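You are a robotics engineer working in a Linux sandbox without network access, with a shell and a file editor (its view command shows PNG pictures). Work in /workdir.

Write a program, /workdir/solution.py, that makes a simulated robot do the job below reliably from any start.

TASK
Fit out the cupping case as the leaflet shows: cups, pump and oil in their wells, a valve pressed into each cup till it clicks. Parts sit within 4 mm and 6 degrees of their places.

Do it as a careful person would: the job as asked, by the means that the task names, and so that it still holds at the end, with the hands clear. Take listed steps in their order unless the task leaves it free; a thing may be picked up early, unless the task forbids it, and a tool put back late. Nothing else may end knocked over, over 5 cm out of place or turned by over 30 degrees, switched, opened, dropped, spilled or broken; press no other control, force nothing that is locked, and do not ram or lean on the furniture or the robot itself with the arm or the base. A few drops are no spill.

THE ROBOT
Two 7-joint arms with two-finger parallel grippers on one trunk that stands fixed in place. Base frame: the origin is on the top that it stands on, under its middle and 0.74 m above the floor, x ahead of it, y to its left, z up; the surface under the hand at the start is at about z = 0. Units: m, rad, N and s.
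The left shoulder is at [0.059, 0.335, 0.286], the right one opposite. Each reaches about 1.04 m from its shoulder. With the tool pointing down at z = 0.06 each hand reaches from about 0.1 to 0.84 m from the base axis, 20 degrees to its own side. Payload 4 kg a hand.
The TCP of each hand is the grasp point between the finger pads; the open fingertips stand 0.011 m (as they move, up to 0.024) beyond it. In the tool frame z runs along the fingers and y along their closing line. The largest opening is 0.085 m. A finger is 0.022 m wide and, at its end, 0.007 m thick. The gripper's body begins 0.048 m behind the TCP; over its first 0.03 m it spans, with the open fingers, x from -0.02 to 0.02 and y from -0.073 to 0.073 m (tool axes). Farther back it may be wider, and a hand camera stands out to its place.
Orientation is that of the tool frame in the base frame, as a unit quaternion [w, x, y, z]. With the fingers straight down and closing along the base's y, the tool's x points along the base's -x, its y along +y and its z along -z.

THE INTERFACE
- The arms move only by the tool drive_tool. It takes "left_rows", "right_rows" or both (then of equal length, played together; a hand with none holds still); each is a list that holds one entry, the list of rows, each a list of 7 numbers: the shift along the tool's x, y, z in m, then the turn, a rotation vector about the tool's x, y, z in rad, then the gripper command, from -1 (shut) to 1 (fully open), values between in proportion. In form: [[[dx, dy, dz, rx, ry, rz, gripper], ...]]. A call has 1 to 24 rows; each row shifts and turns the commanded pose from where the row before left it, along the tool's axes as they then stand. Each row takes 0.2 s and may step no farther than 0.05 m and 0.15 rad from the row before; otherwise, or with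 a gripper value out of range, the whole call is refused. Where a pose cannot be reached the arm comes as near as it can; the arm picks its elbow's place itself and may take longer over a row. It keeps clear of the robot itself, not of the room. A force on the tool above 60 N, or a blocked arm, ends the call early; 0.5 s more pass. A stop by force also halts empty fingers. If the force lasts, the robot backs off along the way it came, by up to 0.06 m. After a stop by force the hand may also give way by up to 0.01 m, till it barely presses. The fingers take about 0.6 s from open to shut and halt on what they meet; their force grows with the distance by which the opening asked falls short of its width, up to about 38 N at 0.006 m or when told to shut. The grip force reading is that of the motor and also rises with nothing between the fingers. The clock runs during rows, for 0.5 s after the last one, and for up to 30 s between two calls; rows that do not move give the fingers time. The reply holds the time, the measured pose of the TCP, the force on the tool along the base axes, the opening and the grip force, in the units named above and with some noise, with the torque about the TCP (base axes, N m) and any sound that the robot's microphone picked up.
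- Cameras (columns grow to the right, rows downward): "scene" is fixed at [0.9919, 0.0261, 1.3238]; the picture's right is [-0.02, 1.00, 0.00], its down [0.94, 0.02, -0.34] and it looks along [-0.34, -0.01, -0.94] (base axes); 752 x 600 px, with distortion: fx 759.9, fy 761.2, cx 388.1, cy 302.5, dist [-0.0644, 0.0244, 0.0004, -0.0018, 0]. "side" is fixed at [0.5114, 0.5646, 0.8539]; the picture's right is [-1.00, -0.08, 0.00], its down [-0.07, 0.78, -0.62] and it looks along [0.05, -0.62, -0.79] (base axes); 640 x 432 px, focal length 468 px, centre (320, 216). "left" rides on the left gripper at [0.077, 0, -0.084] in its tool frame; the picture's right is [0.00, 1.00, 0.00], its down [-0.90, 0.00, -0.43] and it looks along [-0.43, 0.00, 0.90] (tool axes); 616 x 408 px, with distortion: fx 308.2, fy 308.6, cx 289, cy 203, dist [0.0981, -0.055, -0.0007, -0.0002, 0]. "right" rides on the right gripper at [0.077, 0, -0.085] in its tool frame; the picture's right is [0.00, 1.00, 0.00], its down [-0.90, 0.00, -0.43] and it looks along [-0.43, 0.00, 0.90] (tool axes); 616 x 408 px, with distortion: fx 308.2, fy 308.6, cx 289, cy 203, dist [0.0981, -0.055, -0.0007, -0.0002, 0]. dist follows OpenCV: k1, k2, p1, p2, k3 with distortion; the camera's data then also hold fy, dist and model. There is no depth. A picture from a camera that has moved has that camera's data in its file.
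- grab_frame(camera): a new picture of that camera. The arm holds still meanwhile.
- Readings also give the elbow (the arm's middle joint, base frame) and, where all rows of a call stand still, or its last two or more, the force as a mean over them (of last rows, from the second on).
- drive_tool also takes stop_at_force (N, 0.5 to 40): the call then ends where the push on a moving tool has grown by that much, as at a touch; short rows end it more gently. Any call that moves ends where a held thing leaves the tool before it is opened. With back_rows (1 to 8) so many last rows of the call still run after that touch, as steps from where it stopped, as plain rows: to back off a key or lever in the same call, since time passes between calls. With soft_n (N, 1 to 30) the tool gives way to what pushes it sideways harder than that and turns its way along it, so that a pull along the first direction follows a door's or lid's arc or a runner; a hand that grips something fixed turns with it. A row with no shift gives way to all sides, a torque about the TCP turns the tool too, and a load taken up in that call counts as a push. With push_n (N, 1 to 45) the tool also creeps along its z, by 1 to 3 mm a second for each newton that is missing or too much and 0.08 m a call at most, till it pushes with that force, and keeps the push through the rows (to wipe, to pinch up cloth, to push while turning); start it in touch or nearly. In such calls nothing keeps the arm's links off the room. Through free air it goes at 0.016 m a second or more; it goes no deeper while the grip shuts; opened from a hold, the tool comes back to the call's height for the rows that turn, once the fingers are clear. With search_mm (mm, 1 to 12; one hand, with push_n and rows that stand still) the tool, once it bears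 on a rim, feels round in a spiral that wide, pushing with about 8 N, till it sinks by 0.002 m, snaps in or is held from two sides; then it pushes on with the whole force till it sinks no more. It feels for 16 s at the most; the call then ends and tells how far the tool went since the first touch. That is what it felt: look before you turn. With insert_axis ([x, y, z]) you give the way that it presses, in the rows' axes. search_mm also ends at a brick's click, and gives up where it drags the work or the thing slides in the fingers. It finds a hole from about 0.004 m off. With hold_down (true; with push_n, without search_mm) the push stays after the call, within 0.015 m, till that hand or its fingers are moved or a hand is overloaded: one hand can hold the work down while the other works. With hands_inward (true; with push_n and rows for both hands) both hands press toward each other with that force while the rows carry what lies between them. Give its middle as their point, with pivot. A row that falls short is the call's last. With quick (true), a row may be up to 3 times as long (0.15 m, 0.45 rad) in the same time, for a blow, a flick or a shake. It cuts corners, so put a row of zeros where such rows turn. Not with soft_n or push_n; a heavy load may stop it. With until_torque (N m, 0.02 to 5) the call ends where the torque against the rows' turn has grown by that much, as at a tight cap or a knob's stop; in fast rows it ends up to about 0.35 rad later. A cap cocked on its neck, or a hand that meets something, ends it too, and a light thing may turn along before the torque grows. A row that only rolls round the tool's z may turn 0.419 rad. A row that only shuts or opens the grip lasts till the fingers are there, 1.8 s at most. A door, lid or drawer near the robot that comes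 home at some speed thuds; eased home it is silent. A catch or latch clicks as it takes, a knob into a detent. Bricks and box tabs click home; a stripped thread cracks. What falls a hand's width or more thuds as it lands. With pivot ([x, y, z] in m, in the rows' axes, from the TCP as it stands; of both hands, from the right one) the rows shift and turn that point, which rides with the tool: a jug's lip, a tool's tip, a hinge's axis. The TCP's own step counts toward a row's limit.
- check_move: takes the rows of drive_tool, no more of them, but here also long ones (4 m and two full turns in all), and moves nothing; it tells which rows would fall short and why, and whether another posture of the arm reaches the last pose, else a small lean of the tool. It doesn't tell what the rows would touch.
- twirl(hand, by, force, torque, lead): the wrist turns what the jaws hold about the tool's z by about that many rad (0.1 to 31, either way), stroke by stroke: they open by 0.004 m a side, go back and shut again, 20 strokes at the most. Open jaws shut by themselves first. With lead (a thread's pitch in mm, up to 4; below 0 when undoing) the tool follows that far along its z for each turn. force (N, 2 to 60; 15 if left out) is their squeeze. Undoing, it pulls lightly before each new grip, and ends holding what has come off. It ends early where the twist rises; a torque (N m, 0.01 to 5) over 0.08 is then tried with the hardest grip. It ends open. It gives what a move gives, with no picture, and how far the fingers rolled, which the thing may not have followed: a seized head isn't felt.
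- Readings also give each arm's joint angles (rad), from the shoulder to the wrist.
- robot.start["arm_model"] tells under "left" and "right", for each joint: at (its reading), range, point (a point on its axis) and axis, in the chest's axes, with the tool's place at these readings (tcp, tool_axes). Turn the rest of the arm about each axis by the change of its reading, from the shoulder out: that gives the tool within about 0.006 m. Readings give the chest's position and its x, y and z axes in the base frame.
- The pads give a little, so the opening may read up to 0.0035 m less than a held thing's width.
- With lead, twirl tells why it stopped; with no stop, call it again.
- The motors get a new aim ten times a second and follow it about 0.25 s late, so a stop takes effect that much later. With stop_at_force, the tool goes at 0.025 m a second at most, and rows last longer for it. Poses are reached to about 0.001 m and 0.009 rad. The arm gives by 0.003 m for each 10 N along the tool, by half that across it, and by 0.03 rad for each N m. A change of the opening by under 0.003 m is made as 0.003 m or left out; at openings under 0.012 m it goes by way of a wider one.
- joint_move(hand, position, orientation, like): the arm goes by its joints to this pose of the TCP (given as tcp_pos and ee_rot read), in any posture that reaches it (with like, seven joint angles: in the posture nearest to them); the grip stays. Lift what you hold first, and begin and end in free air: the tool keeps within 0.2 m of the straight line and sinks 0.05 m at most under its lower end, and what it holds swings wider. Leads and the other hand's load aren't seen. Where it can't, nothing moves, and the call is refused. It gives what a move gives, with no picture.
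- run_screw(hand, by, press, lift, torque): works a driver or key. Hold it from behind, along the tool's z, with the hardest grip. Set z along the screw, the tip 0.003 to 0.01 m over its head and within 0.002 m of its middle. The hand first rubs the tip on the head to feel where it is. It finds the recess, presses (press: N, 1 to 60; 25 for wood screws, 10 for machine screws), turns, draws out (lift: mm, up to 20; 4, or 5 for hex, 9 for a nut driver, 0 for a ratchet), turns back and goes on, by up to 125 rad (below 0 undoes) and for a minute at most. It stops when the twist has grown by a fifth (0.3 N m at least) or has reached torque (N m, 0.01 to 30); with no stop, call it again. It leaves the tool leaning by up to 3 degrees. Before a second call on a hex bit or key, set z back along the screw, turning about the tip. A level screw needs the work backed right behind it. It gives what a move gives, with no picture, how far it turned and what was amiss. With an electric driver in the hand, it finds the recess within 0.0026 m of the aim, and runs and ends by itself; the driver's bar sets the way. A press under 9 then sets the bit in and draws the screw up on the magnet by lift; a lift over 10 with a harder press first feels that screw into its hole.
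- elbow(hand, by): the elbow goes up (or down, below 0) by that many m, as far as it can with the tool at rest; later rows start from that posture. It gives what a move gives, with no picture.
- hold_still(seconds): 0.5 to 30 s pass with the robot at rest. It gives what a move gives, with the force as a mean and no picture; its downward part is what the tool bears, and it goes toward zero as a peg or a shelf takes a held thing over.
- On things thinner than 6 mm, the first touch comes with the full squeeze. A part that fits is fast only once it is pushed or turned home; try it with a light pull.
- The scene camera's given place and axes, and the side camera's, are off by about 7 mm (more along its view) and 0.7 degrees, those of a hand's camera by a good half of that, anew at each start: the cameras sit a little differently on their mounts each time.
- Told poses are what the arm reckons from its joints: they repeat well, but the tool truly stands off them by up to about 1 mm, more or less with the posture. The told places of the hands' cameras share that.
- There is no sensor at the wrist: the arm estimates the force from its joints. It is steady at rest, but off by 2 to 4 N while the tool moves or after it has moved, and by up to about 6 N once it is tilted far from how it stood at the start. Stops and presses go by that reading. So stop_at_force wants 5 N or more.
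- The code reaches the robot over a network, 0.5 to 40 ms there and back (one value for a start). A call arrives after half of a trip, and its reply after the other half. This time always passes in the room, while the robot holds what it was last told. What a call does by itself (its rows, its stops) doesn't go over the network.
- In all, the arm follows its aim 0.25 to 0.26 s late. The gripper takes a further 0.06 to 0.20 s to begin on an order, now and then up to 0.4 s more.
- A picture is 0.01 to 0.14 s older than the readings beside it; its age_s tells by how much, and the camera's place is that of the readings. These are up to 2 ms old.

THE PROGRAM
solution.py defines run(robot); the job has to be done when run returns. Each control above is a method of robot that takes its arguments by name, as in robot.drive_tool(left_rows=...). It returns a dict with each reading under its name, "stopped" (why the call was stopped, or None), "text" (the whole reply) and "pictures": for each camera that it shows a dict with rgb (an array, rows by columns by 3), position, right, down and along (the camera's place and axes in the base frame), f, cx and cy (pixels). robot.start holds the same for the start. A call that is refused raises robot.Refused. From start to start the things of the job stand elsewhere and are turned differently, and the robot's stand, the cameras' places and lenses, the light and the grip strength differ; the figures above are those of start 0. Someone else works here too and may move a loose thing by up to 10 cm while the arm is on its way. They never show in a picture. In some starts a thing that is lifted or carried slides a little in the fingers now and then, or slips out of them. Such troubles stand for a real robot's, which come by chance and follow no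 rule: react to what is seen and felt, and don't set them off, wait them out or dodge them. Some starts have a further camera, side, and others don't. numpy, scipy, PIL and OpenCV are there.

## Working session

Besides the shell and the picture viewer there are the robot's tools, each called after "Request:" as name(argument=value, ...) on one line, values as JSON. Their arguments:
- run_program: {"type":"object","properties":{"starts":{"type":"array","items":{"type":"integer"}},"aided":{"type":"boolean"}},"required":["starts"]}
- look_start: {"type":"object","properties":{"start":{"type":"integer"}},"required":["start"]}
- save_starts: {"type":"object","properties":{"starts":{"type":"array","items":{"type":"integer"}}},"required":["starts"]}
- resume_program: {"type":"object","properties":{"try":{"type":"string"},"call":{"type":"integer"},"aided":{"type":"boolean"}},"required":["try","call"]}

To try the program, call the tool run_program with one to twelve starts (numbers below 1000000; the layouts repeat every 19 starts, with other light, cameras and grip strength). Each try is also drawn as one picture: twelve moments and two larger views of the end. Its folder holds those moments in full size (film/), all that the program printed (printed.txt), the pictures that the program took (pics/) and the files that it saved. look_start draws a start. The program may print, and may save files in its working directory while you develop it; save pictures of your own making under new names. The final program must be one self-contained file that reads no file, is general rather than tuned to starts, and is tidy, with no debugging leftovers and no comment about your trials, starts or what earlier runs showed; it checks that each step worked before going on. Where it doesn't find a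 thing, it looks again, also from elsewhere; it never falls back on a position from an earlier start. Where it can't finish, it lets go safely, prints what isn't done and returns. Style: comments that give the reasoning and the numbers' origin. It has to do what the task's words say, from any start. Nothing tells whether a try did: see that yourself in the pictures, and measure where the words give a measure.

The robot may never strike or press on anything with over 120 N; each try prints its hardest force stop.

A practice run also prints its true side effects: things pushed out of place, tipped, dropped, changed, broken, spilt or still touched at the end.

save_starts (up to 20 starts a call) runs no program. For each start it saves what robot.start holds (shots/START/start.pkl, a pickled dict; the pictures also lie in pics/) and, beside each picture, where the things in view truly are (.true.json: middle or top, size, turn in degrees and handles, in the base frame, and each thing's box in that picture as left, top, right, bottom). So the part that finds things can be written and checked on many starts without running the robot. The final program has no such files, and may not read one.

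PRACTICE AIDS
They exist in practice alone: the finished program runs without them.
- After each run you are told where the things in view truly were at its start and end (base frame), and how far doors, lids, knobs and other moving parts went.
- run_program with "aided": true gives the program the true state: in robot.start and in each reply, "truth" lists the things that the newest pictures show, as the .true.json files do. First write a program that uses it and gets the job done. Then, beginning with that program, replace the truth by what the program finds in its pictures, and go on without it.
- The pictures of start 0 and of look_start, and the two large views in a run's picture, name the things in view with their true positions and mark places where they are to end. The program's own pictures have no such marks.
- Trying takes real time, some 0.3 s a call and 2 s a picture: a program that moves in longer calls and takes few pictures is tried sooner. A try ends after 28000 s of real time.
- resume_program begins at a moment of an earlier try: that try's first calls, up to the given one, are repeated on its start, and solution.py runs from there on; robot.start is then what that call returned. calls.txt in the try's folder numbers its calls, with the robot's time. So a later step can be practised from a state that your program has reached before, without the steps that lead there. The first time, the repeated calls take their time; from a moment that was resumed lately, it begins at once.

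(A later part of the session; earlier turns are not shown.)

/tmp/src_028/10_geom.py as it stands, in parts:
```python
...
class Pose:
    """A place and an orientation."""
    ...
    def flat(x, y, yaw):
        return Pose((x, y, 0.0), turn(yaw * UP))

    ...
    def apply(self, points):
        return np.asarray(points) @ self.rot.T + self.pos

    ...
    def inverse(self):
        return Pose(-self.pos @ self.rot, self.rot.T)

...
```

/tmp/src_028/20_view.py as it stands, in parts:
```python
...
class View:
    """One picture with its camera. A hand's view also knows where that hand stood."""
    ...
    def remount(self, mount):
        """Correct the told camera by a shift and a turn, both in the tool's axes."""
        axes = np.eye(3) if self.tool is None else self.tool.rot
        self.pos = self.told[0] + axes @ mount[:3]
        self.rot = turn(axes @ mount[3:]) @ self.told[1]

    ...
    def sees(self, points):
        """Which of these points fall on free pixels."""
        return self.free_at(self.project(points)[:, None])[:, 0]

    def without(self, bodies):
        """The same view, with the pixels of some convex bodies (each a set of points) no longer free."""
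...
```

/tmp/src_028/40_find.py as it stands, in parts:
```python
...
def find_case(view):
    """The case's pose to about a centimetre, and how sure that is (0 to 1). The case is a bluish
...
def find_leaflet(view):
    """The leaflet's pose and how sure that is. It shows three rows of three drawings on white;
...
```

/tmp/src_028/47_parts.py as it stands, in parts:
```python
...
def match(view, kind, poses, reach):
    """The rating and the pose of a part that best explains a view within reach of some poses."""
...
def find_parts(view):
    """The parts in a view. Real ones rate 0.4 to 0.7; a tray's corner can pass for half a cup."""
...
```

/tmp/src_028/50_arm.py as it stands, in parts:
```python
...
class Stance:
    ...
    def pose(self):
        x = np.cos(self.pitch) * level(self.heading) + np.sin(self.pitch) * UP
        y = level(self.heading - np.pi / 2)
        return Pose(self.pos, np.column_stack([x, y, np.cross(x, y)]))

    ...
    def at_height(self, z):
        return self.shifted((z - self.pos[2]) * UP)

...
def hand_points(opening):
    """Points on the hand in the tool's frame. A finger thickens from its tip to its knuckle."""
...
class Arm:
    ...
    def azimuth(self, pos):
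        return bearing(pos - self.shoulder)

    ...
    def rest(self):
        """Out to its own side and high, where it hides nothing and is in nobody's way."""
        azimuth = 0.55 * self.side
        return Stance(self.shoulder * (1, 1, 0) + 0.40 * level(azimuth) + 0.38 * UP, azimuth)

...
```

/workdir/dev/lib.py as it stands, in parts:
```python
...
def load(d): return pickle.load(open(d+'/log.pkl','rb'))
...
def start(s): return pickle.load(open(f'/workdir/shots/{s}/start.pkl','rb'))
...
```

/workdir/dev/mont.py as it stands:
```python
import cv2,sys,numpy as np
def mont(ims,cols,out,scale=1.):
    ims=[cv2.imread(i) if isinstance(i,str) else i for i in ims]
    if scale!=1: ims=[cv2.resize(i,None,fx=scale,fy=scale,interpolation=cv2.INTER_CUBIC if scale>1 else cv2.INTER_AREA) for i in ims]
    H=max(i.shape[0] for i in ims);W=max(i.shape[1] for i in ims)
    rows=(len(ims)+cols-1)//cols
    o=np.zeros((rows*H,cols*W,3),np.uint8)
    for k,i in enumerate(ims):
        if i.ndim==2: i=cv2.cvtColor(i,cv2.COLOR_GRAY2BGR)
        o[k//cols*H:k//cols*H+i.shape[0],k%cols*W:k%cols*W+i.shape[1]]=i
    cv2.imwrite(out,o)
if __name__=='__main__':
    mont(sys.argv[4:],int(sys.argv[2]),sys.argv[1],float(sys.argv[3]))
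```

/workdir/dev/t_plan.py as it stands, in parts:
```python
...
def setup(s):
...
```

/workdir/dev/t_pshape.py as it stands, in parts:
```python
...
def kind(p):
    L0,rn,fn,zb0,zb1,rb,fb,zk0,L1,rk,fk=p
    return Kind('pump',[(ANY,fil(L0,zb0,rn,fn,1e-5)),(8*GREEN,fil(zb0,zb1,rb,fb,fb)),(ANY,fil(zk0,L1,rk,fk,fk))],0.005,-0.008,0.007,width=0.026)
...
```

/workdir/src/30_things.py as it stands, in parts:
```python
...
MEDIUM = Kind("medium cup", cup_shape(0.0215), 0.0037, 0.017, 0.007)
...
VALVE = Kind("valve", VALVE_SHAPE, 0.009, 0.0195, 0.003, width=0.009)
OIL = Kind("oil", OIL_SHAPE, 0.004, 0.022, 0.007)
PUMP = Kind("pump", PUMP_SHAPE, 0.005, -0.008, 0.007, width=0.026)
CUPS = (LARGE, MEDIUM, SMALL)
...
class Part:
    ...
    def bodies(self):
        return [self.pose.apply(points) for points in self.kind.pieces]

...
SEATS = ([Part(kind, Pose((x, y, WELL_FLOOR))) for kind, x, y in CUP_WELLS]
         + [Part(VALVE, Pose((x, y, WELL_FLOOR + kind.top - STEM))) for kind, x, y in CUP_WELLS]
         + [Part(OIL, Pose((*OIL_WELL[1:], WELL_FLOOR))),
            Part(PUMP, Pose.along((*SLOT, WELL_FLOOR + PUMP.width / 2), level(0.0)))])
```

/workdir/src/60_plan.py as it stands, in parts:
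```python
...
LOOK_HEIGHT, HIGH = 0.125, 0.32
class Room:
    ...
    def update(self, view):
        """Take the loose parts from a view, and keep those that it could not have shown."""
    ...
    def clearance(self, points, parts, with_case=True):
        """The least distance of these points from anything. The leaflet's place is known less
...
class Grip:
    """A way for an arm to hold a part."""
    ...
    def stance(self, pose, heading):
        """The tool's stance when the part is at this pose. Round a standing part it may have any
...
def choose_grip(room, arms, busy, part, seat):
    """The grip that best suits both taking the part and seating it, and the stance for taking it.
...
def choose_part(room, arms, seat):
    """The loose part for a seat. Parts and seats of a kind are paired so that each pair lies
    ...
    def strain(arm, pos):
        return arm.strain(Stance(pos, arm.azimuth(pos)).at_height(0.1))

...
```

```bash
cd /workdir; cat dev/lib.py; cat dev/drops.py; cat dev/slides.py; ls runs/031_start158/pics | head -20; ls runs/031_start158/pics | wc -l
```

```text
import glob,sys,pickle
sys.path.insert(0,'/workdir/dev')
from mont import mont
note=tag=lambda *a:None
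for _f in sorted(glob.glob('/workdir/src/*.py')): exec(compile(open(_f).read(),_f,'exec'))
np.set_printoptions(suppress=True,linewidth=160,precision=4)
def load(d): return pickle.load(open(d+'/log.pkl','rb'))
def mkview(e,mount=np.zeros(6)):
    if e['cam'] in('left','right'): return View(e['pic'],Pose(e['p'],e['R']),e['w'],mount)
    return View(e['pic'])
def draw(view,pts,im=None,k=3,col=(0,0,255)):
    if im is None: im=cv2.resize(view.rgb[...,::-1].astype(np.uint8),None,fx=k,fy=k,interpolation=cv2.INTER_CUBIC)
    for u in view.project(pts): cv2.circle(im,(int(round((u[0]+.5)*k-.5)),int(round((u[1]+.5)*k-.5))),0 if k<3 else 1,col,-1)
    return im
def crop(view,im,p,r,k=3):
    u=(view.project(np.array(p))*k).astype(int);pad=cv2.copyMakeBorder(im,r,r,r,r,0)
    u=np.clip(u,0,[im.shape[1],im.shape[0]])
    return pad[u[1]:u[1]+2*r,u[0]:u[0]+2*r]
sys.path.insert(0,'/workdir');from tab import truth
KN={'large':LARGE,'medium':MEDIUM,'small':SMALL,'cup valve':VALVE,'oil':OIL,'pump':PUMP}
def tpart(t):
    for k,K in KN.items():
        if k in t['name']:
            p=Part(K,Pose.along(t['centre'],level(np.radians(t['yaw']))) if K is PUMP else Pose([*t['centre'][:2],t['foot_top_z'][0]]));p.t=t
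            return p
def tget(T,key):
    for t in T:
        if key in t['name']: return Pose.flat(*t['centre'][:2],np.radians(t['yaw']-(90 if key=='leaflet' else 0)))
def start(s): return pickle.load(open(f'/workdir/shots/{s}/start.pkl','rb'))
def sview(d,cam):
    if cam in('left','right'):
        w,x,y,z=d[cam+'_ee_rot'];return View(d['pictures'][cam],Pose(d[cam+'_tcp_pos'],Rotation.from_quat((x,y,z,w)).as_matrix()),d[cam+'_opening'])
    return View(d['pictures'][cam])

import os
KINDS={k.name:k for k in (*CUPS,VALVE,OIL,PUMP)}
def entries(d):
    d=d if '/' in d else glob.glob('/workdir/runs/'+d+'*')[0]
    L=load(d)
    F=sorted((f for f in glob.glob(d+'/pics/*.png') if not os.path.basename(f).startswith('000')),key=lambda f:int(os.path.basename(f).split('_')[0]))
    F=F[len(F)-len(L):]
    for e,f in zip(L,F):
        assert e['cam'] in f,(e['cam'],f); e['file']=f; e['run']=os.path.basename(d)
    return L
def ev(e,mount=None):
    pic=dict(e['pic'])
    if 'rgb' not in pic: pic['rgb']=cv2.imread(e['file'])[...,::-1]
    if e['cam'] in('left','right'): return View(pic,Pose(e['p'],e['R']),e['w'],np.array(e['mount'] if mount is None else mount))
    return View(pic)
def mk(t): return Part(KINDS[t[0]],Pose(t[1],t[2]))
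try: MOUNTS=pickle.load(open('/workdir/dev/mounts.pkl','rb'))
except Exception: MOUNTS={}
def cv(e): return ev(e,MOUNTS.get((e['run'],e['cam'])))
def zoom(view,centre,half,k,pts=(),gain=1.0):
    u=np.round(view.project(np.array(centre))).astype(int); x0,y0=u-half
    im=cv2.copyMakeBorder(np.clip(view.rgb[...,::-1]*gain,0,255).astype(np.uint8),600,600,600,600,0)[y0+600:y0+600+2*half,x0+600:x0+600+2*half]
    im=cv2.resize(im,None,fx=k,fy=k,interpolation=cv2.INTER_CUBIC)
    for P,col in pts:
        U=P if P.shape[-1]==2 else view.project(P)
        for p in U: cv2.circle(im,(int(round((p[0]-x0+.5)*k-.5)),int(round((p[1]-y0+.5)*k-.5))),1 if k>2 else 0,col,-1)
    return im
def near_truth(e,kind,pos):
    c=[p for p in map(tpart,e['truth']) if p and p.kind is kind]
    return min(c,key=lambda p:np.linalg.norm(p.pose.pos-pos)) if c else None
import re

# ---- data gathering: let parts fall on the way, and photograph them ----
def _jrun(self):
    self.prepare(); room = self.room; rng = np.random.default_rng(int(abs(room.case.pos[0]) * 1e6)); gone = []
    upd = Room.update
    def update(r, view):
        upd(r, view); r.loose = [p for p in r.loose if all(apart(p.pose.pos, g) > 0.03 for g in gone)]
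    Room.update = update
    clear = Room.clearance
    def clearance(r, points, parts, with_case=True):
        return clear(r, points, parts + [Part(LARGE, Pose((*g[:2], g[2] - 0.035))) for g in gone], with_case)
    Room.clearance = clearance
    for k, seat in enumerate(SEATS):
        try:
            note("==", k, seat.kind.name)
            self.take(seat)
            if k in (0, 2, 4): self.put(seat); continue
            arm = self.grip.arm; goal = room.case @ seat.pose
            st = self.grip.best(room, goal, room.parts(), True, arm.stance.heading)[1]
            way = room.route(arm, self.aim(goal, st.heading).shifted(0.023 * UP))
            n = max(1, int(len(way) * rng.uniform(0.25, 0.85)))
            arm.move(*way[:n]); before = [t['centre'] for t in _S['truth']]
            mine = min((t for t in _S['truth'] if _tpart(t) and _tpart(t).kind is seat.kind), key=lambda t: np.linalg.norm(t['centre'] - arm.pose.pos))
            arm.asked += 0.012; arm.load = None
            arm.follow(way[n:n + 3] or [arm.stance]); self.let_go(arm); self.robot.hold_still(seconds=2.0)
            tag("drop"); self.robot.grab_frame(camera="scene")
            new = [t for t in _S['truth'] if t['name'] == mine['name'] and not any(np.linalg.norm(np.array(t['centre']) - b) < 0.004 for b in before) and np.linalg.norm(t['centre'] - mine['centre'] * np.array([1, 1, 0])) < 0.2]
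            note("DROP", seat.kind.name, "from", mine['centre'], [(t['centre'], t['tilt'], t['yaw'], "case" if case_gaps(room.case, np.array([t['centre']]) * (1, 1, 0))[0] < 0 else "") for t in new])
            at = np.array(min(new, key=lambda t: np.linalg.norm(t['centre'] - np.array(mine['centre'])))['centre'] if new else mine['centre']); gone.append(at)
            for h, tw in ((0.125, rng.uniform(-1.5, 1.5)), (0.2, rng.uniform(-1.5, 1.5))):
                stv = room.vantage(arm, at, h, tw)
                if stv and self.go(arm, stv): tag("drop"); arm.look()
        except Exception as trouble:
            note("TROUBLE", repr(trouble))
            try: self.recover()
            except Trouble: pass
    tag("drop"); self.scene()
Job.run = _jrun
import pickle,numpy as np,glob,sys
np.set_printoptions(suppress=True,precision=1)
n=0
for d in sorted(glob.glob('/workdir/runs/0*')):
    if int(d.split('/')[-1][:3])<int(sys.argv[1]): continue
    try: C=pickle.load(open(d+'/calls.pkl','rb'))
    except Exception: continue
    held=None; prev={}
    for c in C[:700]:
        r=c['r']
        if c['name']!='drive_tool' or not r.get('truth'): continue
        s='left' if 'left_rows' in c['k'] else 'right'
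        tcp=np.array(r[s+'_tcp_pos']); F=r[s+'_grasp_force']
        T=[t for t in r['truth'] if any(k in t['name'] for k in('vacuum','cup valve','oil','hand pump')) and (held is None or t['name']==held[0])]
        if F>7 and T:
            t=min(T,key=lambda t:np.linalg.norm(t['centre']-tcp)); dz=(t['centre'][2]-tcp[2])*1e3
            if held is None: held=[t['name'],dz,t['tilt'],c['n'],r['clock']]; n+=1
            elif (abs(dz-held[1])>2.5 ) and np.linalg.norm(t['centre']-tcp)<0.06:
                print(d.split('/')[-1],c['n'],held[0],'gripped at',held[3],'%.1f s before'%(r['clock']-held[4]),'dz %.1f'%(dz-held[1]),'tilt',held[2],t['tilt'],'z',tcp[2],'Fz',r[s+'_force'][2]); held[1]=dz
        elif F<=7:
            if held and 'left the tool' in str(r): print(d.split('/')[-1],c['n'],held[0],'LEFT THE TOOL %.1f s after'%(r['clock']-held[4]))
            held=None
print(n,'grips')
000_left.json
000_left.png
000_right.json
000_right.png
000_scene.json
000_scene.png
000_side.json
000_side.png
007_scene.json
007_scene.png
012_left.json
012_left.png
016_left.json
016_left.png
019_left.json
019_left.png
023_left.json
023_left.png
026_left.json
026_left.png
228
```

```bash
cd /workdir; cut -c1-110 runs/031_start158/calls.txt | sed -n 172,210p; ls runs/031_start158/pics/*.png | sed 's/.*\///' | tr '\n' ' '; cat dev/mont.py; cat dev/build.py; cat dev/watch.py
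```

```text
172 200.4 s drive_tool
173 200.4 s grab_frame
174 200.6 s check_move
175 204.3 s drive_tool
176 204.4 s grab_frame
177 205.4 s drive_tool
178 207.1 s drive_tool
179 208.2 s drive_tool
180 209.5 s drive_tool
181 211.3 s drive_tool
182 211.3 s grab_frame
183 214.8 s check_move
184 220.3 s drive_tool
185 221.0 s drive_tool
186 221.1 s check_move
187 224.2 s drive_tool
188 224.2 s grab_frame
189 229.8 s check_move
190 231.0 s drive_tool
191 231.0 s grab_frame
192 236.6 s check_move
193 237.7 s drive_tool
194 237.7 s grab_frame
195 242.9 s check_move
196 244.0 s drive_tool
197 244.0 s grab_frame
198 249.7 s check_move
199 250.8 s drive_tool
200 250.8 s grab_frame
201 256.4 s check_move
202 257.6 s drive_tool
203 257.6 s grab_frame
204 260.6 s drive_tool
205 261.5 s drive_tool
206 261.5 s grab_frame
207 262.9 s check_move
208 265.2 s drive_tool
209 265.3 s grab_frame
210 267.2 s check_move
000_left.png 000_right.png 000_scene.png 000_side.png 007_scene.png 012_left.png 016_left.png 019_left.png 023_left.png 026_left.png 034_right.png 037_right.png 041_right.png 044_right.png 048_right.png 053_right.png 057_right.png 061_right.png 064_right.png 069_right.png 071_right.png 076_right.png 079_right.png 087_right.png 090_right.png 095_right.png 097_right.png 102_right.png 106_right.png 113_right.png 116_right.png 120_right.png 123_right.png 127_right.png 130_right.png 137_right.png 140_right.png 145_right.png 147_right.png 151_right.png 155_right.png 161_right.png 165_right.png 169_right.png 171_right.png 175_right.png 179_right.png 185_right.png 189_right.png 193_right.png 195_right.png 199_right.png 203_right.png 209_right.png 216_left.png 219_left.png 223_left.png 226_left.png 230_left.png 233_left.png 236_left.png 240_left.png 244_left.png 246_left.png 250_left.png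 254_left.png 269_left.png 272_left.png 276_left.png 278_left.png 282_left.png 286_left.png 300_left.png 304_left.png 308_left.png 310_left.png 314_left.png 317_left.png 331_left.png 334_left.png 338_left.png 340_left.png 345_left.png 348_left.png 362_left.png 365_left.png 369_left.png 371_left.png 375_left.png 378_left.png 392_left.png 395_left.png 399_left.png 401_left.png 405_left.png 409_left.png 422_left.png 425_left.png 429_left.png 431_left.png 436_left.png 439_left.png 445_left.png 448_left.png 452_left.png 454_left.png 458_left.png 462_left.png 468_left.png 471_left.png 474_left.png 477_left.png 480_left.png 483_left.png import cv2,sys,numpy as np
def mont(ims,cols,out,scale=1.):
    ims=[cv2.imread(i) if isinstance(i,str) else i for i in ims]
    if scale!=1: ims=[cv2.resize(i,None,fx=scale,fy=scale,interpolation=cv2.INTER_CUBIC if scale>1 else cv2.INTER_AREA) for i in ims]
    H=max(i.shape[0] for i in ims);W=max(i.shape[1] for i in ims)
    rows=(len(ims)+cols-1)//cols
    o=np.zeros((rows*H,cols*W,3),np.uint8)
    for k,i in enumerate(ims):
        if i.ndim==2: i=cv2.cvtColor(i,cv2.COLOR_GRAY2BGR)
        o[k//cols*H:k//cols*H+i.shape[0],k%cols*W:k%cols*W+i.shape[1]]=i
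    cv2.imwrite(out,o)
if __name__=='__main__':
    mont(sys.argv[4:],int(sys.argv[2]),sys.argv[1],float(sys.argv[3]))
import sys,glob,re
mode=sys.argv[1]
src="\n\n".join(open(f).read().rstrip()+"\n" for f in sorted(glob.glob('/workdir/src/*.py')))
if mode=='final':
    src="".join(l for l in src.splitlines(True) if not re.match(r'\s*(note|note_placed|tag)\(',l))
else:
    src+=open('/workdir/dev/hook.py').read()
    for f in sys.argv[2:]: src+=open(f'/workdir/dev/{f}.py').read()
compile(src,'solution.py','exec')
open('/workdir/solution.py','w').write(src);print(len(src.splitlines()),'lines')

# ---- truth watcher (prints only; nothing flows back) ----
_KN = {'large': LARGE, 'medium': MEDIUM, 'small': SMALL, 'cup valve': VALVE, 'oil': OIL, 'pump': PUMP}
def _tpart(t):
    for k, K in _KN.items():
        if k in t['name']:
            p = Part(K, Pose.along(t['centre'], level(np.radians(t['yaw']))) if K is PUMP else Pose([*t['centre'][:2], t['centre'][2] - K.top / 2])); p.t = t
            return p
def _tparts(): return [p for p in map(_tpart, _S["truth"] or []) if p]
def _tcase():
    for t in _S["truth"] or []:
        if 'case' in t['name']: return Pose.flat(*t['centre'][:2], np.radians(t['yaw']))
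def _near(kind, pos):
    c = [p for p in _tparts() if p.kind is kind]
    return min(c, key=lambda p: np.linalg.norm(p.pose.pos - pos)) if c else None
def note_placed(room, seat):
    case = _tcase()
    if case is None: return
    goal = case @ seat.pose; p = _near(seat.kind, goal.pos)
    if p is None: note("placed: no truth"); return
    d = (p.pose.pos - goal.pos) * 1e3
    note("placed", "BAD" if np.abs(d).max() > 2.6 else "", d, "tilt", p.t['tilt'], p.t['yaw'], "case err", (room.case.pos - case.pos)[:2] * 1e3)
_upd = Room.update
def _upd2(self, view):
    _upd(self, view)
    if not _S["truth"]: return
    note("loose", "".join(p.kind.name[0] for p in self.loose))
    for p in self.loose:
        if view.sees(np.vstack(p.bodies())).mean() > 0.9:
            q = _near(p.kind, p.pose.pos)
            if q is None or apart(q.pose.pos, p.pose.pos) > 0.012 or q.pose.axis @ p.pose.axis < 0.98: note("   PHANTOM", p.kind.name, p.pose.pos)
    for q in _tparts():
        if case_gaps(self.case, q.pose.pos[None] * (1, 1, 0))[0] > 0 and not any(apart(q.pose.pos, p.pose.pos) < 0.015 for p in self.loose): note("   UNKNOWN", q.kind.name, q.t['centre'], q.t['tilt'])
Room.update = _upd2
_fh = fit_held
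def fit_held(view, load, setting):
    rr = _fh(view, load, setting); r = rr[0]; p = _near(load.kind, (view.tool @ r).pos)
    if p:
        d = (view.tool.local(p.pose.pos) - r.pos) * 1e3
        note("held err", "OFF" if np.abs(d).max() > 2.5 else "", d, "tilt", p.t['tilt'], "est %.0f" % np.degrees(np.arcsin((view.tool @ r).axis[2]) if load.kind is PUMP else np.arccos(min(1, (view.tool @ r).axis[2]))), 'slide %.1f' % (rr[1] * 1e3))
    return rr
_K = dict(known=[], held=None)
def _watch(r):
    T = r.get("truth"); job = _S["job"]
    if not T or not job: return
    tools = [np.array(r.get(a.name + "_tcp_pos", a.pose.pos)) for a in job.arms]
    arm = job.busy; mine = None
    if arm and arm.load and arm.name + "_ee_rot" in r:
        w, x, y, z = r[arm.name + "_ee_rot"]; tool = Pose(r[arm.name + "_tcp_pos"], Rotation.from_quat((x, y, z, w)).as_matrix())
        p = _near(arm.load.kind, (tool @ arm.load.pose).pos)
        if p:
            mine = p.t; now = tool.local(p.t['centre']); h = _K["held"]
            if h and h[0] is arm.load and r[arm.name + "_grasp_force"] + 99 * (arm.asked < p.kind.width) > 7 and (np.abs(now - h[1]).max() > 0.0025 or abs(p.t['tilt'] - h[2]) > 3): note("   SLIDE", p.kind.name, (now - h[1]) * 1e3, "tilt", h[2], p.t['tilt'], p.t['centre'], "open", r[arm.name + "_opening"])
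            _K["held"] = (arm.load, now, p.t['tilt'])
    for t in T:
        same = [k for k in _K["known"] if k['name'] == t['name']]
        k = min(same, key=lambda k: np.linalg.norm(np.array(k['centre']) - t['centre'])) if same else None
        if k is not None and np.linalg.norm(np.array(k['centre']) - t['centre']) < 0.003 and abs(k['tilt'] - t['tilt']) < 8: continue
        if t is not mine and k is not None and _S["n"] > 14 and min(np.linalg.norm(p - t['centre']) for p in tools) > 0.045 * (1 + (t['tilt'] < 8 and _S["tag"] == "over")):
            note("   CHANGE", t['name'], t['centre'], t['yaw'], "tilt", t['tilt'], "nearest was", k['centre'])
        _K["known"].append(t)
_S["watch"] = _watch
```

```bash
cd /workdir; P=runs/031_start158/pics; python3 dev/mont.py v/a.png 3 0.75 $P/216_left.png $P/219_left.png $P/223_left.png $P/226_left.png $P/230_left.png $P/233_left.png $P/236_left.png $P/240_left.png $P/244_left.png; for k in 216 219 223 226 230 233 236 240 244; do python3 -c "
import json;d=json.load(open('$P/${k}_left.json'));print($k,{k:v for k,v in d.items() if k in('position','right','along')})"; done; python3 -c "
import json;print(json.load(open('$P/216_left.json')))"
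```

```text
216 {'position': [0.6219, 0.3347, 0.2446], 'right': [0.008, -1.0, 0.0008], 'along': [-0.4347, -0.0042, -0.9006]}
219 {'position': [0.6254, 0.3337, 0.2448], 'right': [0.0091, -1.0, 0.0012], 'along': [-0.4345, -0.0049, -0.9006]}
223 {'position': [0.6246, 0.3329, 0.2453], 'right': [0.0091, -1.0, -0.0065], 'along': [-0.4303, 0.0019, -0.9027]}
226 {'position': [0.6241, 0.3331, 0.2452], 'right': [0.0092, -1.0, -0.0065], 'along': [-0.4301, 0.0019, -0.9028]}
230 {'position': [0.6242, 0.3342, 0.245], 'right': [0.0084, -1.0, 0.0012], 'along': [-0.4291, -0.0047, -0.9033]}
233 {'position': [0.6239, 0.3333, 0.2451], 'right': [0.0083, -1.0, 0.0011], 'along': [-0.4286, -0.0046, -0.9035]}
236 {'position': [0.624, 0.3336, 0.2751], 'right': [0.0085, -1.0, 0.0016], 'along': [-0.429, -0.0051, -0.9033]}
240 {'position': [0.6013, 0.2782, 0.2096], 'right': [-0.7138, -0.7003, 0.0035], 'along': [-0.305, 0.3065, -0.9017]}
244 {'position': [0.6019, 0.2778, 0.1519], 'right': [-0.7135, -0.7006, 0.0045], 'along': [-0.3062, 0.3061, -0.9014]}
{'position': [0.6219, 0.3347, 0.2446], 'right': [0.008, -1.0, 0.0008], 'down': [-0.9006, -0.007, 0.4347], 'along': [-0.4347, -0.0042, -0.9006], 'f': 308.2, 'cx': 289.0, 'cy': 203.0, 'fy': 308.6, 'dist': [0.0981, -0.055, -0.0007, -0.0002, 0], 'model': 'radial', 'age_s': 0.02}
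```

View /workdir/v/a.png

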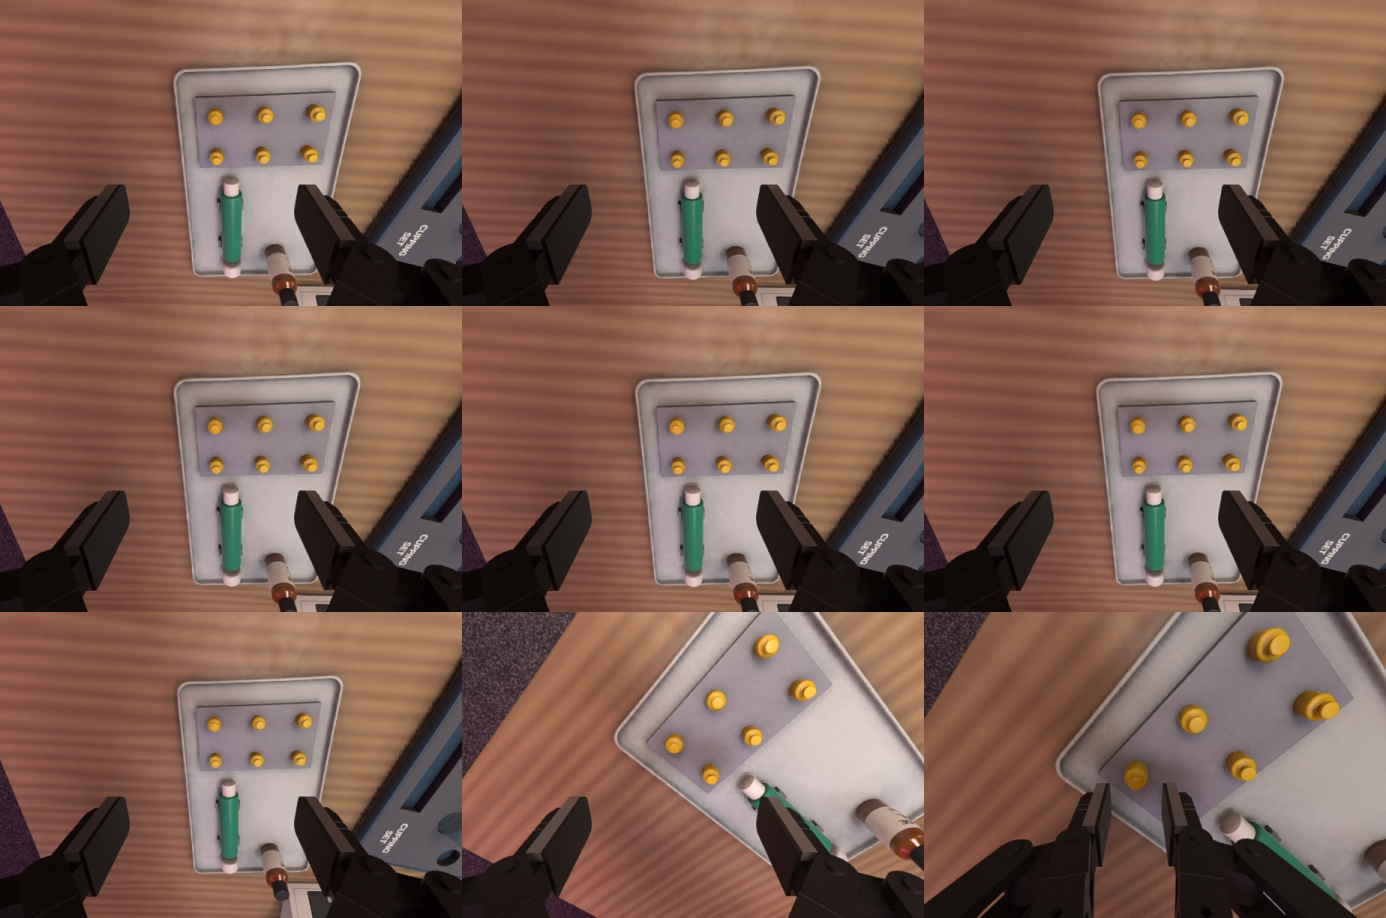

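Request:
save_starts(starts=[158,148,150])

```text
shots/158: start.pkl, pics/000_scene.true.json, pics/000_right.true.json, pics/000_left.true.json, pics/000_side.true.json
shots/148: start.pkl, pics/000_scene.true.json, pics/000_right.true.json, pics/000_left.true.json, pics/000_side.true.json
shots/150: start.pkl, pics/000_scene.true.json, pics/000_right.true.json, pics/000_left.true.json, pics/000_side.true.json
```

```bash
cd /workdir; cat dev/t_plan.py; cat tab.py; cat runs/031_start158/pics/240_left.json; ls shots | tr '\n' ' '
```

```text
import sys; sys.path.insert(0,'/workdir/dev')
from lib import *
import json,time
class Stub:
    def __init__(s,d): s.start=d
def setup(s):
    d=start(s); arms=[Arm(Stub(d),'right'),Arm(Stub(d),'left')]; room=Room(arms)
    T={}
    for f in glob.glob(f'/workdir/shots/{s}/pics/*.true.json'):
        J=json.load(open(f)); J=J if isinstance(J,list) else J['things']
        for t in J: T[(t['name'],tuple(t['centre']))]=t
    T=list(T.values())
    room.case=tget(T,'case'); room.leaflet=tget(T,'leaflet')
    room.loose=[p for p in map(tpart,T) if p]
    for a in arms: a.stance=a.rest()
    return arms,room,T
if __name__=='__main__':
  for s in map(int,sys.argv[1:]):
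    arms,room,T=setup(s); busy=None; out=[]; t0=time.time()
    if room.leaflet is None: room.leaflet=Pose.flat(0,-2,0); out.append('noleaf')
    for seat in SEATS:
        for _ in range(3):
            try:
                part=choose_part(room,arms,seat); grip,st=choose_grip(room,arms,busy,part,seat)
            except Exception as e: out.append('FAIL '+seat.kind.name); break
            if grip is None: out.append('FAIL '+seat.kind.name); break
            arm=busy=grip.arm
            others=[p for p in room.parts() if p is not part]
            goal=grip.relay or room.case@seat.pose
            c1=grip.best(room,part.pose,others,False)[0]; c2,st2=grip.best(room,goal,others,True)
            ok=room.route(arm,st.at_height(LOOK_HEIGHT)) is not None
            room.loose.remove(part); arm.stance=st.shifted(0.03*UP); arm.load=Part(part.kind,st.pose.inverse()@part.pose); arm.opening=arm.asked=part.kind.width
            ok2=room.route(arm,st2.shifted(0.022*UP)) is not None
            arm.load=None; arm.stance=st2.at_height(LOOK_HEIGHT); arm.opening=arm.asked=0.085
            if part.kind in CUPS and part.pose.pos[2]>0.002: room.spots.append(part.pose.pos)
            if c1+c2>1.5 or grip.pitch or part.kind is PUMP or grip.relay or not(ok and ok2): out.append('%s%s:%s p%.2f o%.0f c%.1f/%.1f%s%s'%(seat.kind.name[0],SEATS.index(seat),arm.name[0],grip.pitch,grip.load.pose.pos[0]*1e3,c1,c2,' RELAY'*bool(grip.relay),'' if ok and ok2 else ' NOROUTE%d%d'%(ok,ok2)))
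            if grip.relay: room.loose.append(Part(part.kind,grip.relay)); continue
            room.placed.append(seat); break
    print(s,'%.0fs'%(time.time()-t0),' | '.join(out))
import json,pickle,glob,sys
import numpy as np
def truth(s):
    T={}
    for f in sorted(glob.glob(f'shots/{s}/pics/*.true.json')):
        for t in json.load(open(f))['things']:
            T[(t['name'],tuple(t['centre']))]=t
    return list(T.values())
if __name__=='__main__':
  for s in map(int,sys.argv[1:]):
    d=pickle.load(open(f'shots/{s}/start.pkl','rb'))
    print('==',s,'L',d['left_tcp_pos'],d['left_ee_rot'],'R',d['right_tcp_pos'],d['right_ee_rot'],'chest',d['chest position'], 'cam',d['pictures']['scene']['position'], round(d['pictures']['scene']['f']), list(d['pictures']))
    T=truth(s)
    for n in ['cupping case','leaflet','hand pump','glide oil bottle']:
        for t in T:
            if t['name']==n: print('  ',n,t['centre'],t['yaw'],t['tilt'],t['size'])
    print('   cups',[(t['name'][0],*t['centre'][:2]) for t in T if 'vacuum' in t['name']])
    print('   valves',[tuple(t['centre'][:2]) for t in T if 'valve' in t['name']])
    print('   other',[t for t in T if not any(k in t['name'] for k in ['valve','vacuum','case','leaflet','pump','oil'])])
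{"position": [0.6013, 0.2782, 0.2096], "right": [-0.7138, -0.7003, 0.0035], "down": [-0.6304, 0.6448, 0.4324], "along": [-0.305, 0.3065, -0.9017], "f": 308.2, "cx": 289.0, "cy": 203.0, "fy": 308.6, "dist": [0.0981, -0.055, -0.0007, -0.0002, 0], "model": "radial", "age_s": 0.041}0 1 10 11 12 13 14 148 15 150 158 16 17 18 19 2 20 21 22 23 24 25 26 27 28 29 3 30 31 32 33 34 35 36 37 4 41 5 6 7 8 9 
```

```bash
cd /workdir; cat > dev/t_gap.py <<'E'
import sys; sys.path.insert(0,'/workdir/dev')
from t_plan import *
# best clearance that any grip has round each loose part at the start (others all present, cups gone for non-cups)
for s in map(int,sys.argv[1:]):
    arms,room,T=setup(s)
    if room.leaflet is None: room.leaflet=Pose.flat(0,-2,0)
    out=[]
    for part in room.loose:
        if part.kind is PUMP: continue
        others=[p for p in room.loose if p is not part and (part.kind in CUPS or p.kind not in CUPS) and not(part.kind is OIL and p.kind is VALVE)]
        best=(-1,)
        for arm in arms:
            grip=Grip(arm,part,0.0,part.kind.tips)
            body=hand_points(2*(part.kind.radius+Grip.ROOM))
            for tw in np.linspace(-2.4,2.4,25):
                st=grip.stance(part.pose,arm.azimuth(part.pose.pos)+tw)
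                if max(arm.strain(st),arm.strain(st.at_height(LOOK_HEIGHT)))==np.inf: continue
                g=room.clearance(st.pose.apply(body),others)
                best=max(best,(g,tw))
        out.append('%s%.0f'%(part.kind.name[0],best[0]*1e3))
    print(s,s%19,' '.join(sorted(out)))
E
python3 dev/t_gap.py 158 0 1 2 4 5 6 7 8 9 10 11 12 13 14 15 16 17 18; python3 tab.py 158; python3 dev/t_plan.py 158
```

```text
158 6 l26 l53 m25 m47 o38 s21 s22 v20 v20 v20 v20 v20 v20
0 0 l-1000 l39 m26 m49 o25 s-1000 s21 v21 v21 v21 v21 v21 v21
1 1 l-1000 l31 m24 m49 o59 s21 s21 v20 v20 v20 v20 v20 v20
2 2 l25 l29 m25 m26 o30 s21 s21 v20 v20 v20 v20 v20 v21
4 4 l-1000 l45 m25 m49 o30 s20 s21 v20 v20 v20 v20 v21 v21
5 5 l22 l25 m22 m23 o40 s21 s22 v20 v20 v20 v21 v21 v21
6 6 l26 l53 m25 m47 o38 s21 s22 v20 v20 v20 v20 v20 v20
7 7 l21 l26 m20 m20 o31 s21 s21 v20 v20 v21 v21 v21 v21
8 8 l22 l24 m21 m23 o61 s21 s23 v20 v20 v20 v20 v20 v20
9 9 l22 l23 m21 m22 o45 s22 s22 v17 v20 v20 v20 v21 v21
10 10 l22 l25 m22 m23 o21 s21 s22 v20 v20 v20 v20 v20 v21
11 11 l-1000 l22 m22 m22 o39 s22 s22 v20 v20 v20 v20 v21 v21
12 12 l22 l27 m22 m23 o58 s21 s21 v20 v20 v20 v21 v21 v5
13 13 l-1000 l37 m27 m29 o38 s21 s21 v20 v20 v20 v20 v21 v21
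14 14 l22 l25 m23 m23 o56 s21 s21 v20 v20 v20 v20 v20 v21
15 15 l-1000 l19 m20 m21 o63 s-1000 s21 v20 v20 v20 v20 v21 v21
16 16 l-1000 l22 m22 m22 o40 s21 s21 v19 v20 v20 v20 v21 v21
17 17 l24 l26 m27 m44 o37 s22 s22 v21 v21 v21 v21 v21 v21
18 18 l-1000 l23 m23 m23 o51 s21 s21 v20 v20 v21 v21 v21 v21
== 158 L [0.5011, 0.2112, 0.3022] [0.0, -0.001, 1.0, 0.001] R [0.4309, -0.1592, 0.3007] [0.0, -0.001, 1.0, 0.0] chest [0.0, 0.0, 0.2858] cam [ 0.8394 -0.1775  0.9795] 603 ['scene', 'right', 'left', 'side']
   cupping case [0.468, -0.008, 0.011] 166.0 0 [0.29, 0.22, 0.022]
   hand pump [0.399, 0.31, 0.017] -178.0 5 [0.15, 0.026, 0.026]
   glide oil bottle [0.347, 0.246, 0.042] 23.0 0 [0.03, 0.03, 0.075]
   cups [('l', 0.295, -0.274), ('l', 0.559, -0.319), ('m', 0.399, -0.313), ('m', 0.482, -0.236), ('s', 0.479, -0.316), ('s', 0.562, -0.239)]
   valves [(0.554, 0.232), (0.509, 0.23), (0.552, 0.282), (0.507, 0.28), (0.55, 0.332), (0.505, 0.33), (0.452, 0.278)]
   other []
158 2s noleaf | l1:r p-0.12 o4 c0.2/0.0 | p13:l p-0.13 o-11 c0.0/1.1
```

```bash
cd /workdir; cat > dev/replay.py <<'E'
import sys; sys.path.insert(0,'/workdir/dev')
from t_plan import *
def picture(f):
    d=json.load(open(f[:-4]+'.json')); d['rgb']=cv2.imread(f)[...,::-1]; return d
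def campose(d): return Pose(d['position'],Rotation.from_matrix(np.column_stack([d['right'],d['down'],d['along']])).as_matrix())
class Run:
    def __init__(s,run,st):
        s.dir=f'/workdir/runs/{run}_start{st}/pics/'; s.d=start(st); s.arms,s.room,s.T=setup(st)
        s.cam={a.name:a.pose.inverse()@campose(s.d['pictures'][a.name]) for a in s.arms}
        s.mount={'left':np.zeros(6),'right':np.zeros(6),'scene':np.zeros(6)}
        s.files=sorted(glob.glob(s.dir+'*.png'))[4:]
    def view(s,n,opening=0.085):
        f=glob.glob(s.dir+'%03d_*.png'%n)[0]; cam=f[:-4].split('_')[-1]; p=picture(f)
        if cam=='scene': return View(p,mount=s.mount[cam])
        return View(p,campose(p)@s.cam[cam].inverse(),opening,s.mount[cam])
    def calibrate(s):
        for cam in('left','right'):
            ns=[int(os.path.basename(f)[:3]) for f in s.files if cam in f][:5]
            m,c,share=calibrate([s.view(n) for n in ns],s.room.case); s.mount[cam]=m; print(cam,ns,m*1e3,share)
        sc=s.view(int(os.path.basename(s.files[0])[:3])); far=find_case(sc)[0]; s.mount['scene'][:3]=s.room.case.pos-far.pos
        sc.remount(s.mount['scene']); s.room.leaflet=find_leaflet(sc)[0]; s.truth=s.room.loose; s.room.loose=[]; s.room.update(sc); s.show()
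    def show(s): print(' '.join('%s(%.0f,%.0f)'%(p.kind.name[0],*(p.pose.pos[:2]*1e3)) for p in s.room.loose))
E
cat > /tmp/a.py <<'E'
import sys; sys.path.insert(0,'/workdir/dev')
from replay import *
r=Run('031',158); r.calibrate(); room=r.room
room.loose=[p for p in room.loose if not (p.kind in CUPS and p.pose.pos[1]<0)]; room.placed=SEATS[:6]
for a in r.arms: a.stance=a.rest()
for n in (216,219,223,226,230,233,236):
    part=choose_part(room,r.arms,SEATS[6]); g,st=choose_grip(room,r.arms,r.arms[1],part,SEATS[6]); print('part',part.pose.pos,g and (g.arm.name,g.pitch,st.heading))
    room.loose.remove(part); room.update(r.view(n)); r.show()
E
python3 /tmp/a.py
```

```text
left [12, 16, 19, 23, 26] [-4.7422  2.4873 -1.6617 -4.0238  2.8154  0.9412] 0.9847949080622348
right [34, 37, 41, 44, 48] [ 1.2781 -0.2986 -3.6378 -1.6696  1.6547 -0.01  ] 0.9369777158774373
p(396,308) v(502,330) v(547,332) v(550,282) v(504,280) v(507,231) v(552,233) o(345,245) l(297,-277) m(400,-315) m(484,-237) l(561,-320) s(481,-318) s(565,-240) m(576,337)
part [0.5022 0.33   0.005 ] ('left', 0.0, np.float64(-0.1999638199904663))
p(397,311) v(548,332) v(507,231) v(505,281) v(504,331) v(550,283) v(552,233) o(345,247)
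part [0.5483 0.3325 0.005 ] ('left', 0.0, np.float64(-0.7949430411356265))
p(397,311) v(548,333) v(504,331) v(506,281) v(508,231) v(550,283) v(552,233) o(345,247)
part [0.5485 0.3327 0.005 ] ('left', 0.0, np.float64(-0.7943943540610634))
p(397,311) v(548,333) v(504,331) v(505,281) v(550,283) v(507,231) v(552,233) o(345,247)
part [0.5482 0.3325 0.005 ] ('left', 0.0, np.float64(-0.7947970319913547))
p(397,311) v(548,333) v(503,331) v(505,281) v(507,231) v(550,283) v(552,233) o(345,247)
part [0.5483 0.3326 0.005 ] ('left', 0.0, np.float64(-0.7946282157543286))
p(397,311) v(548,332) v(507,231) v(504,331) v(505,281) v(550,283) v(552,233) o(345,247)
part [0.5483 0.3325 0.005 ] ('left', 0.0, np.float64(-0.7949396190821825))
p(395,310) v(549,333) v(504,331) v(506,281) v(508,231) v(551,283) v(553,233) o(345,247)
part [0.5487 0.3325 0.005 ] ('left', 0.0, np.float64(-0.794831883130866))
p(397,311) v(548,333) v(503,331) v(505,281) v(507,231) v(550,282) v(552,233) o(345,247)
```

```bash
cd /workdir; cat > /tmp/a.py <<'E'
import sys; sys.path.insert(0,'/workdir/dev')
from replay import *
r=Run('031',158); r.calibrate(); room=r.room
ph=[p for p in room.loose if p.kind in CUPS and p.pose.pos[1]>0][0]
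for a in r.arms: a.stance=a.rest()
room.loose=[p for p in room.loose if not (p.kind in CUPS and p.pose.pos[1]<0)]; room.placed=SEATS[:6]
for p in room.loose:
    if p.kind is VALVE: print(p.pose.pos, choose_grip(room,r.arms,r.arms[1],p,SEATS[6])[0] is not None)
for n in (216,219,223,226,230,233,236):
    v=r.view(n); f=find_parts(v); v2=v.without(b for p in f for b in p.bodies())
    print(n,[ '%.3f'%v2.sees(np.vstack(ph.bodies())+(d,0,0)).mean() for d in(-.003,-.002,-.001,0,.001)], match(v,MEDIUM,[ph.pose],0.016)[0])
E
python3 /tmp/a.py; for s in 148 150; do echo; ls runs/031_start$s/pics/*.png | sed 's/.*\///;s/.png//' | tr '\n' ' '; done
```

```text
left [12, 16, 19, 23, 26] [-4.7422  2.4873 -1.6617 -4.0238  2.8154  0.9412] 0.9847949080622348
right [34, 37, 41, 44, 48] [ 1.2781 -0.2986 -3.6378 -1.6696  1.6547 -0.01  ] 0.9369777158774373
p(396,308) v(502,330) v(547,332) v(550,282) v(504,280) v(507,231) v(552,233) o(345,245) l(297,-277) m(400,-315) m(484,-237) l(561,-320) s(481,-318) s(565,-240) m(576,337)
[0.5022 0.33   0.005 ] True
[0.5471 0.3321 0.005 ] False
[0.5497 0.2824 0.005 ] True
[0.5042 0.2805 0.005 ] True
[0.5067 0.2305 0.005 ] True
[0.5519 0.2326 0.005 ] True
216 ['0.848', '0.860', '0.877', '0.902', '0.913'] 0.2904599344890395
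219 ['0.841', '0.852', '0.862', '0.888', '0.905'] 0.25863500411582024
223 ['0.852', '0.854', '0.871', '0.909', '0.915'] 0.25769841707201635
226 ['0.848', '0.860', '0.873', '0.900', '0.915'] 0.2478610752115636
230 ['0.847', '0.854', '0.866', '0.890', '0.907'] 0.2430216163616034
233 ['0.837', '0.848', '0.871', '0.888', '0.907'] 0.26947412710931423
236 ['0.856', '0.873', '0.896', '0.911', '0.936'] 0.3228946329404645

000_left 000_right 000_scene 000_side 007_scene 012_left 016_left 019_left 023_left 026_left 033_right 036_right 040_right 043_right 047_right 051_right 055_right 058_right 062_right 066_right 073_right 076_right 081_right 083_right 088_right 092_right 099_right 104_right 107_right 111_scene 114_right 119_right 121_right 125_right 129_right 135_right 139_right 142_scene 145_right 149_right 152_right 156_right 159_right 166_right 169_right 174_right 176_right 180_right 184_right 190_right 194_scene 197_right 201_right 206_right 209_right 213_right 215_right 220_right 223_right 230_right 233_right 237_right 239_right 244_right 247_right 262_right 265_right 269_right 272_right 276_right 279_right 294_right 297_right 301_right 303_right 308_right 311_right 325_right 328_right 332_right 334_right 338_right 341_right 355_right 358_right 362_right 365_right 369_right 372_right 384_right 388_right 392_right 394_right 398_right 401_right 414_right 417_right 421_right 423_right 427_right 430_right 437_right 440_right 444_right 446_right 450_right 453_right 459_right 462_right 466_right 469_right 472_right 475_right 
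000_left 000_right 000_scene 000_side 007_scene 012_left 016_left 019_left 023_left 026_left 034_right 037_right 041_right 044_right 048_right 053_right 057_right 060_right 064_right 068_right 075_right 079_right 083_right 086_right 090_right 094_right 101_right 104_right 108_right 111_right 115_right 119_right 125_right 129_right 133_right 135_right 140_right 143_right 150_right 153_right 158_right 160_right 164_right 168_right 174_right 178_right 182_right 184_right 188_right 192_right 198_right 201_right 206_right 208_right 212_right 215_right 229_right 233_right 237_right 239_right 243_right 246_right 259_right 263_right 267_right 269_right 273_right 276_right 290_right 293_right 298_right 300_right 304_right 307_right 321_right 324_right 328_right 330_right 335_right 338_right 353_right 356_right 360_right 362_right 366_right 369_right 384_right 387_right 391_right 394_right 398_right 401_right 407_right 412_right 416_right 420_scene 424_right 428_right 433_scene 437_right 441_right 443_right 447_right 452_right 458_right 461_right 464_right 467_right 470_right 473_right 
```

```bash
cd /workdir; P=runs/031_start148/pics; python3 dev/mont.py v/a.png 4 0.55 $P/007_scene.png $P/104_right.png $P/107_right.png $P/111_scene.png $P/139_right.png $P/142_scene.png $P/145_right.png $P/149_right.png $P/152_right.png $P/156_right.png $P/166_right.png $P/169_right.png $P/194_scene.png $P/197_right.png $P/201_right.png $P/206_right.png
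cat > /tmp/a.py <<'E'
import sys; sys.path.insert(0,'/workdir/dev')
from replay import *
r=Run('031',148); r.calibrate(); room=r.room
print(' '.join('%s(%.0f,%.0f)'%(p.kind.name[0],*(p.pose.pos[:2]*1e3)) for p in r.truth))
for n in (51,55,58,76,81,104,107,111,114,139,142,145,149,152,156,159,166,169,194,197,201,206,209,213):
    v=r.view(n); room.loose=[]; room.update(v); print(n, v.tool and v.tool.pos, end=' '); r.show()
E
python3 /tmp/a.py; sed -n 120,185p runs/031_start148/calls.txt | tr '\n' ';'
```

```text
left [12, 16, 19, 23, 26] [-2.205   0.6011  3.8045 -4.3498 -4.8798  4.4452] 0.9641763625229639
right [33, 36, 40, 43, 47] [-2.5075  0.9214  0.3765 -1.6859 -0.4329 -2.0857] 0.9713055954088953
p(207,154) v(315,187) v(287,228) v(324,253) v(352,212) v(380,170) v(343,145) o(241,74) m(692,-302) l(632,-250) m(684,-190) m(794,-182) s(739,-131) s(746,-244) m(551,-685)
l(631,-251) l(798,-186) m(691,-305) m(685,-192) s(744,-245) s(739,-132) p(209,157) o(242,76) v(382,171) v(345,147) v(355,213) v(317,188) v(327,255) v(289,230)
51 [ 0.63   -0.2525  0.1244] m(690,-306) l(631,-252)
55 [ 0.6308 -0.2531  0.0947] m(690,-305) l(631,-252)
58 [ 0.6296 -0.2534  0.0388] l(631,-252) m(690,-306)
76 [ 0.7937 -0.1859  0.1251] s(738,-133) s(744,-247) m(684,-193) l(798,-187)
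81 [ 0.7956 -0.1877  0.0978] l(797,-187)
104 [ 0.5506 -0.6865  0.1237] 
107 [ 0.6893 -0.3064  0.1236] 
111 None p(208,155) v(287,228) v(324,254) v(315,187) v(352,212) v(380,170) v(343,145) o(241,73) m(691,-302) m(685,-190) s(739,-132) s(746,-245)
114 [ 0.6905 -0.3057  0.1241] m(684,-192) m(690,-306)
139 [ 0.6832 -0.1933  0.1242] 
142 None p(208,155) v(287,228) v(315,187) v(324,254) v(352,212) v(380,170) v(343,145) o(241,73) m(684,-190) s(739,-131) s(745,-242)
145 [ 0.6828 -0.192   0.1243] m(684,-193) s(744,-247)
149 [ 0.6843 -0.1948  0.0975] m(684,-193)
152 [ 0.6818 -0.1944  0.041 ] m(684,-193)
156 [ 0.6825 -0.1939  0.0726] 
159 [ 0.4792 -0.0106  0.0699] 
166 [ 0.4788 -0.011   0.1254] 
169 [ 0.7412 -0.2482  0.1264] s(744,-247)
194 None p(208,155) v(287,228) v(324,254) v(315,187) v(352,212) v(380,170) v(343,145) o(241,73) s(738,-129)
197 [ 0.7365 -0.1326  0.1248] s(739,-133)
201 [ 0.7375 -0.1351  0.0988] s(738,-134)
206 [ 0.7372 -0.1352  0.1238] s(739,-134)
209 [ 0.7362 -0.1354  0.124 ] s(738,-134)
213 [ 0.7355 -0.1355  0.098 ] s(738,-134)
120 153.5 s grab_frame;121 154.3 s check_move;122 158.9 s drive_tool;123 158.9 s grab_frame;124 159.3 s check_move;125 160.6 s drive_tool;126 161.5 s drive_tool;127 161.5 s grab_frame;128 164.3 s drive_tool;129 164.3 s grab_frame;130 165.1 s drive_tool;131 167.1 s drive_tool;132 168.2 s drive_tool;133 168.2 s grab_frame;134 168.4 s check_move;135 171.9 s drive_tool;136 171.9 s grab_frame;137 172.8 s drive_tool;138 174.6 s drive_tool;139 175.7 s drive_tool;140 177.0 s drive_tool;141 178.3 s drive_tool;142 178.3 s grab_frame;143 178.5 s check_move;144 182.5 s drive_tool;145 182.5 s grab_frame;146 182.7 s check_move;147 184.1 s drive_tool;148 185.1 s drive_tool;149 185.1 s grab_frame;150 187.9 s drive_tool;151 187.9 s grab_frame;152 188.6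 s drive_tool;153 190.4 s drive_tool;154 191.3 s drive_tool;155 191.4 s grab_frame;156 191.5 s check_move;157 195.6 s drive_tool;158 195.6 s grab_frame;159 196.5 s drive_tool;160 198.2 s drive_tool;161 199.4 s drive_tool;162 200.7 s drive_tool;163 202.2 s drive_tool;164 202.2 s grab_frame;165 202.3 s check_move;166 206.8 s drive_tool;167 206.8 s grab_frame;168 207.7 s check_move;169 213.1 s drive_tool;170 213.1 s grab_frame;171 213.4 s check_move;172 214.7 s drive_tool;173 216.3 s drive_tool;174 216.3 s grab_frame;175 218.2 s drive_tool;176 220.0 s drive_tool;177 221.3 s drive_tool;178 221.3 s grab_frame;179 221.6 s check_move;180 222.7 s drive_tool;181 222.8 s grab_frame;182 223.0 s check_move;183 224.3 s drive_tool;184 225.3 s drive_tool;185 225.3 s grab_frame;
```

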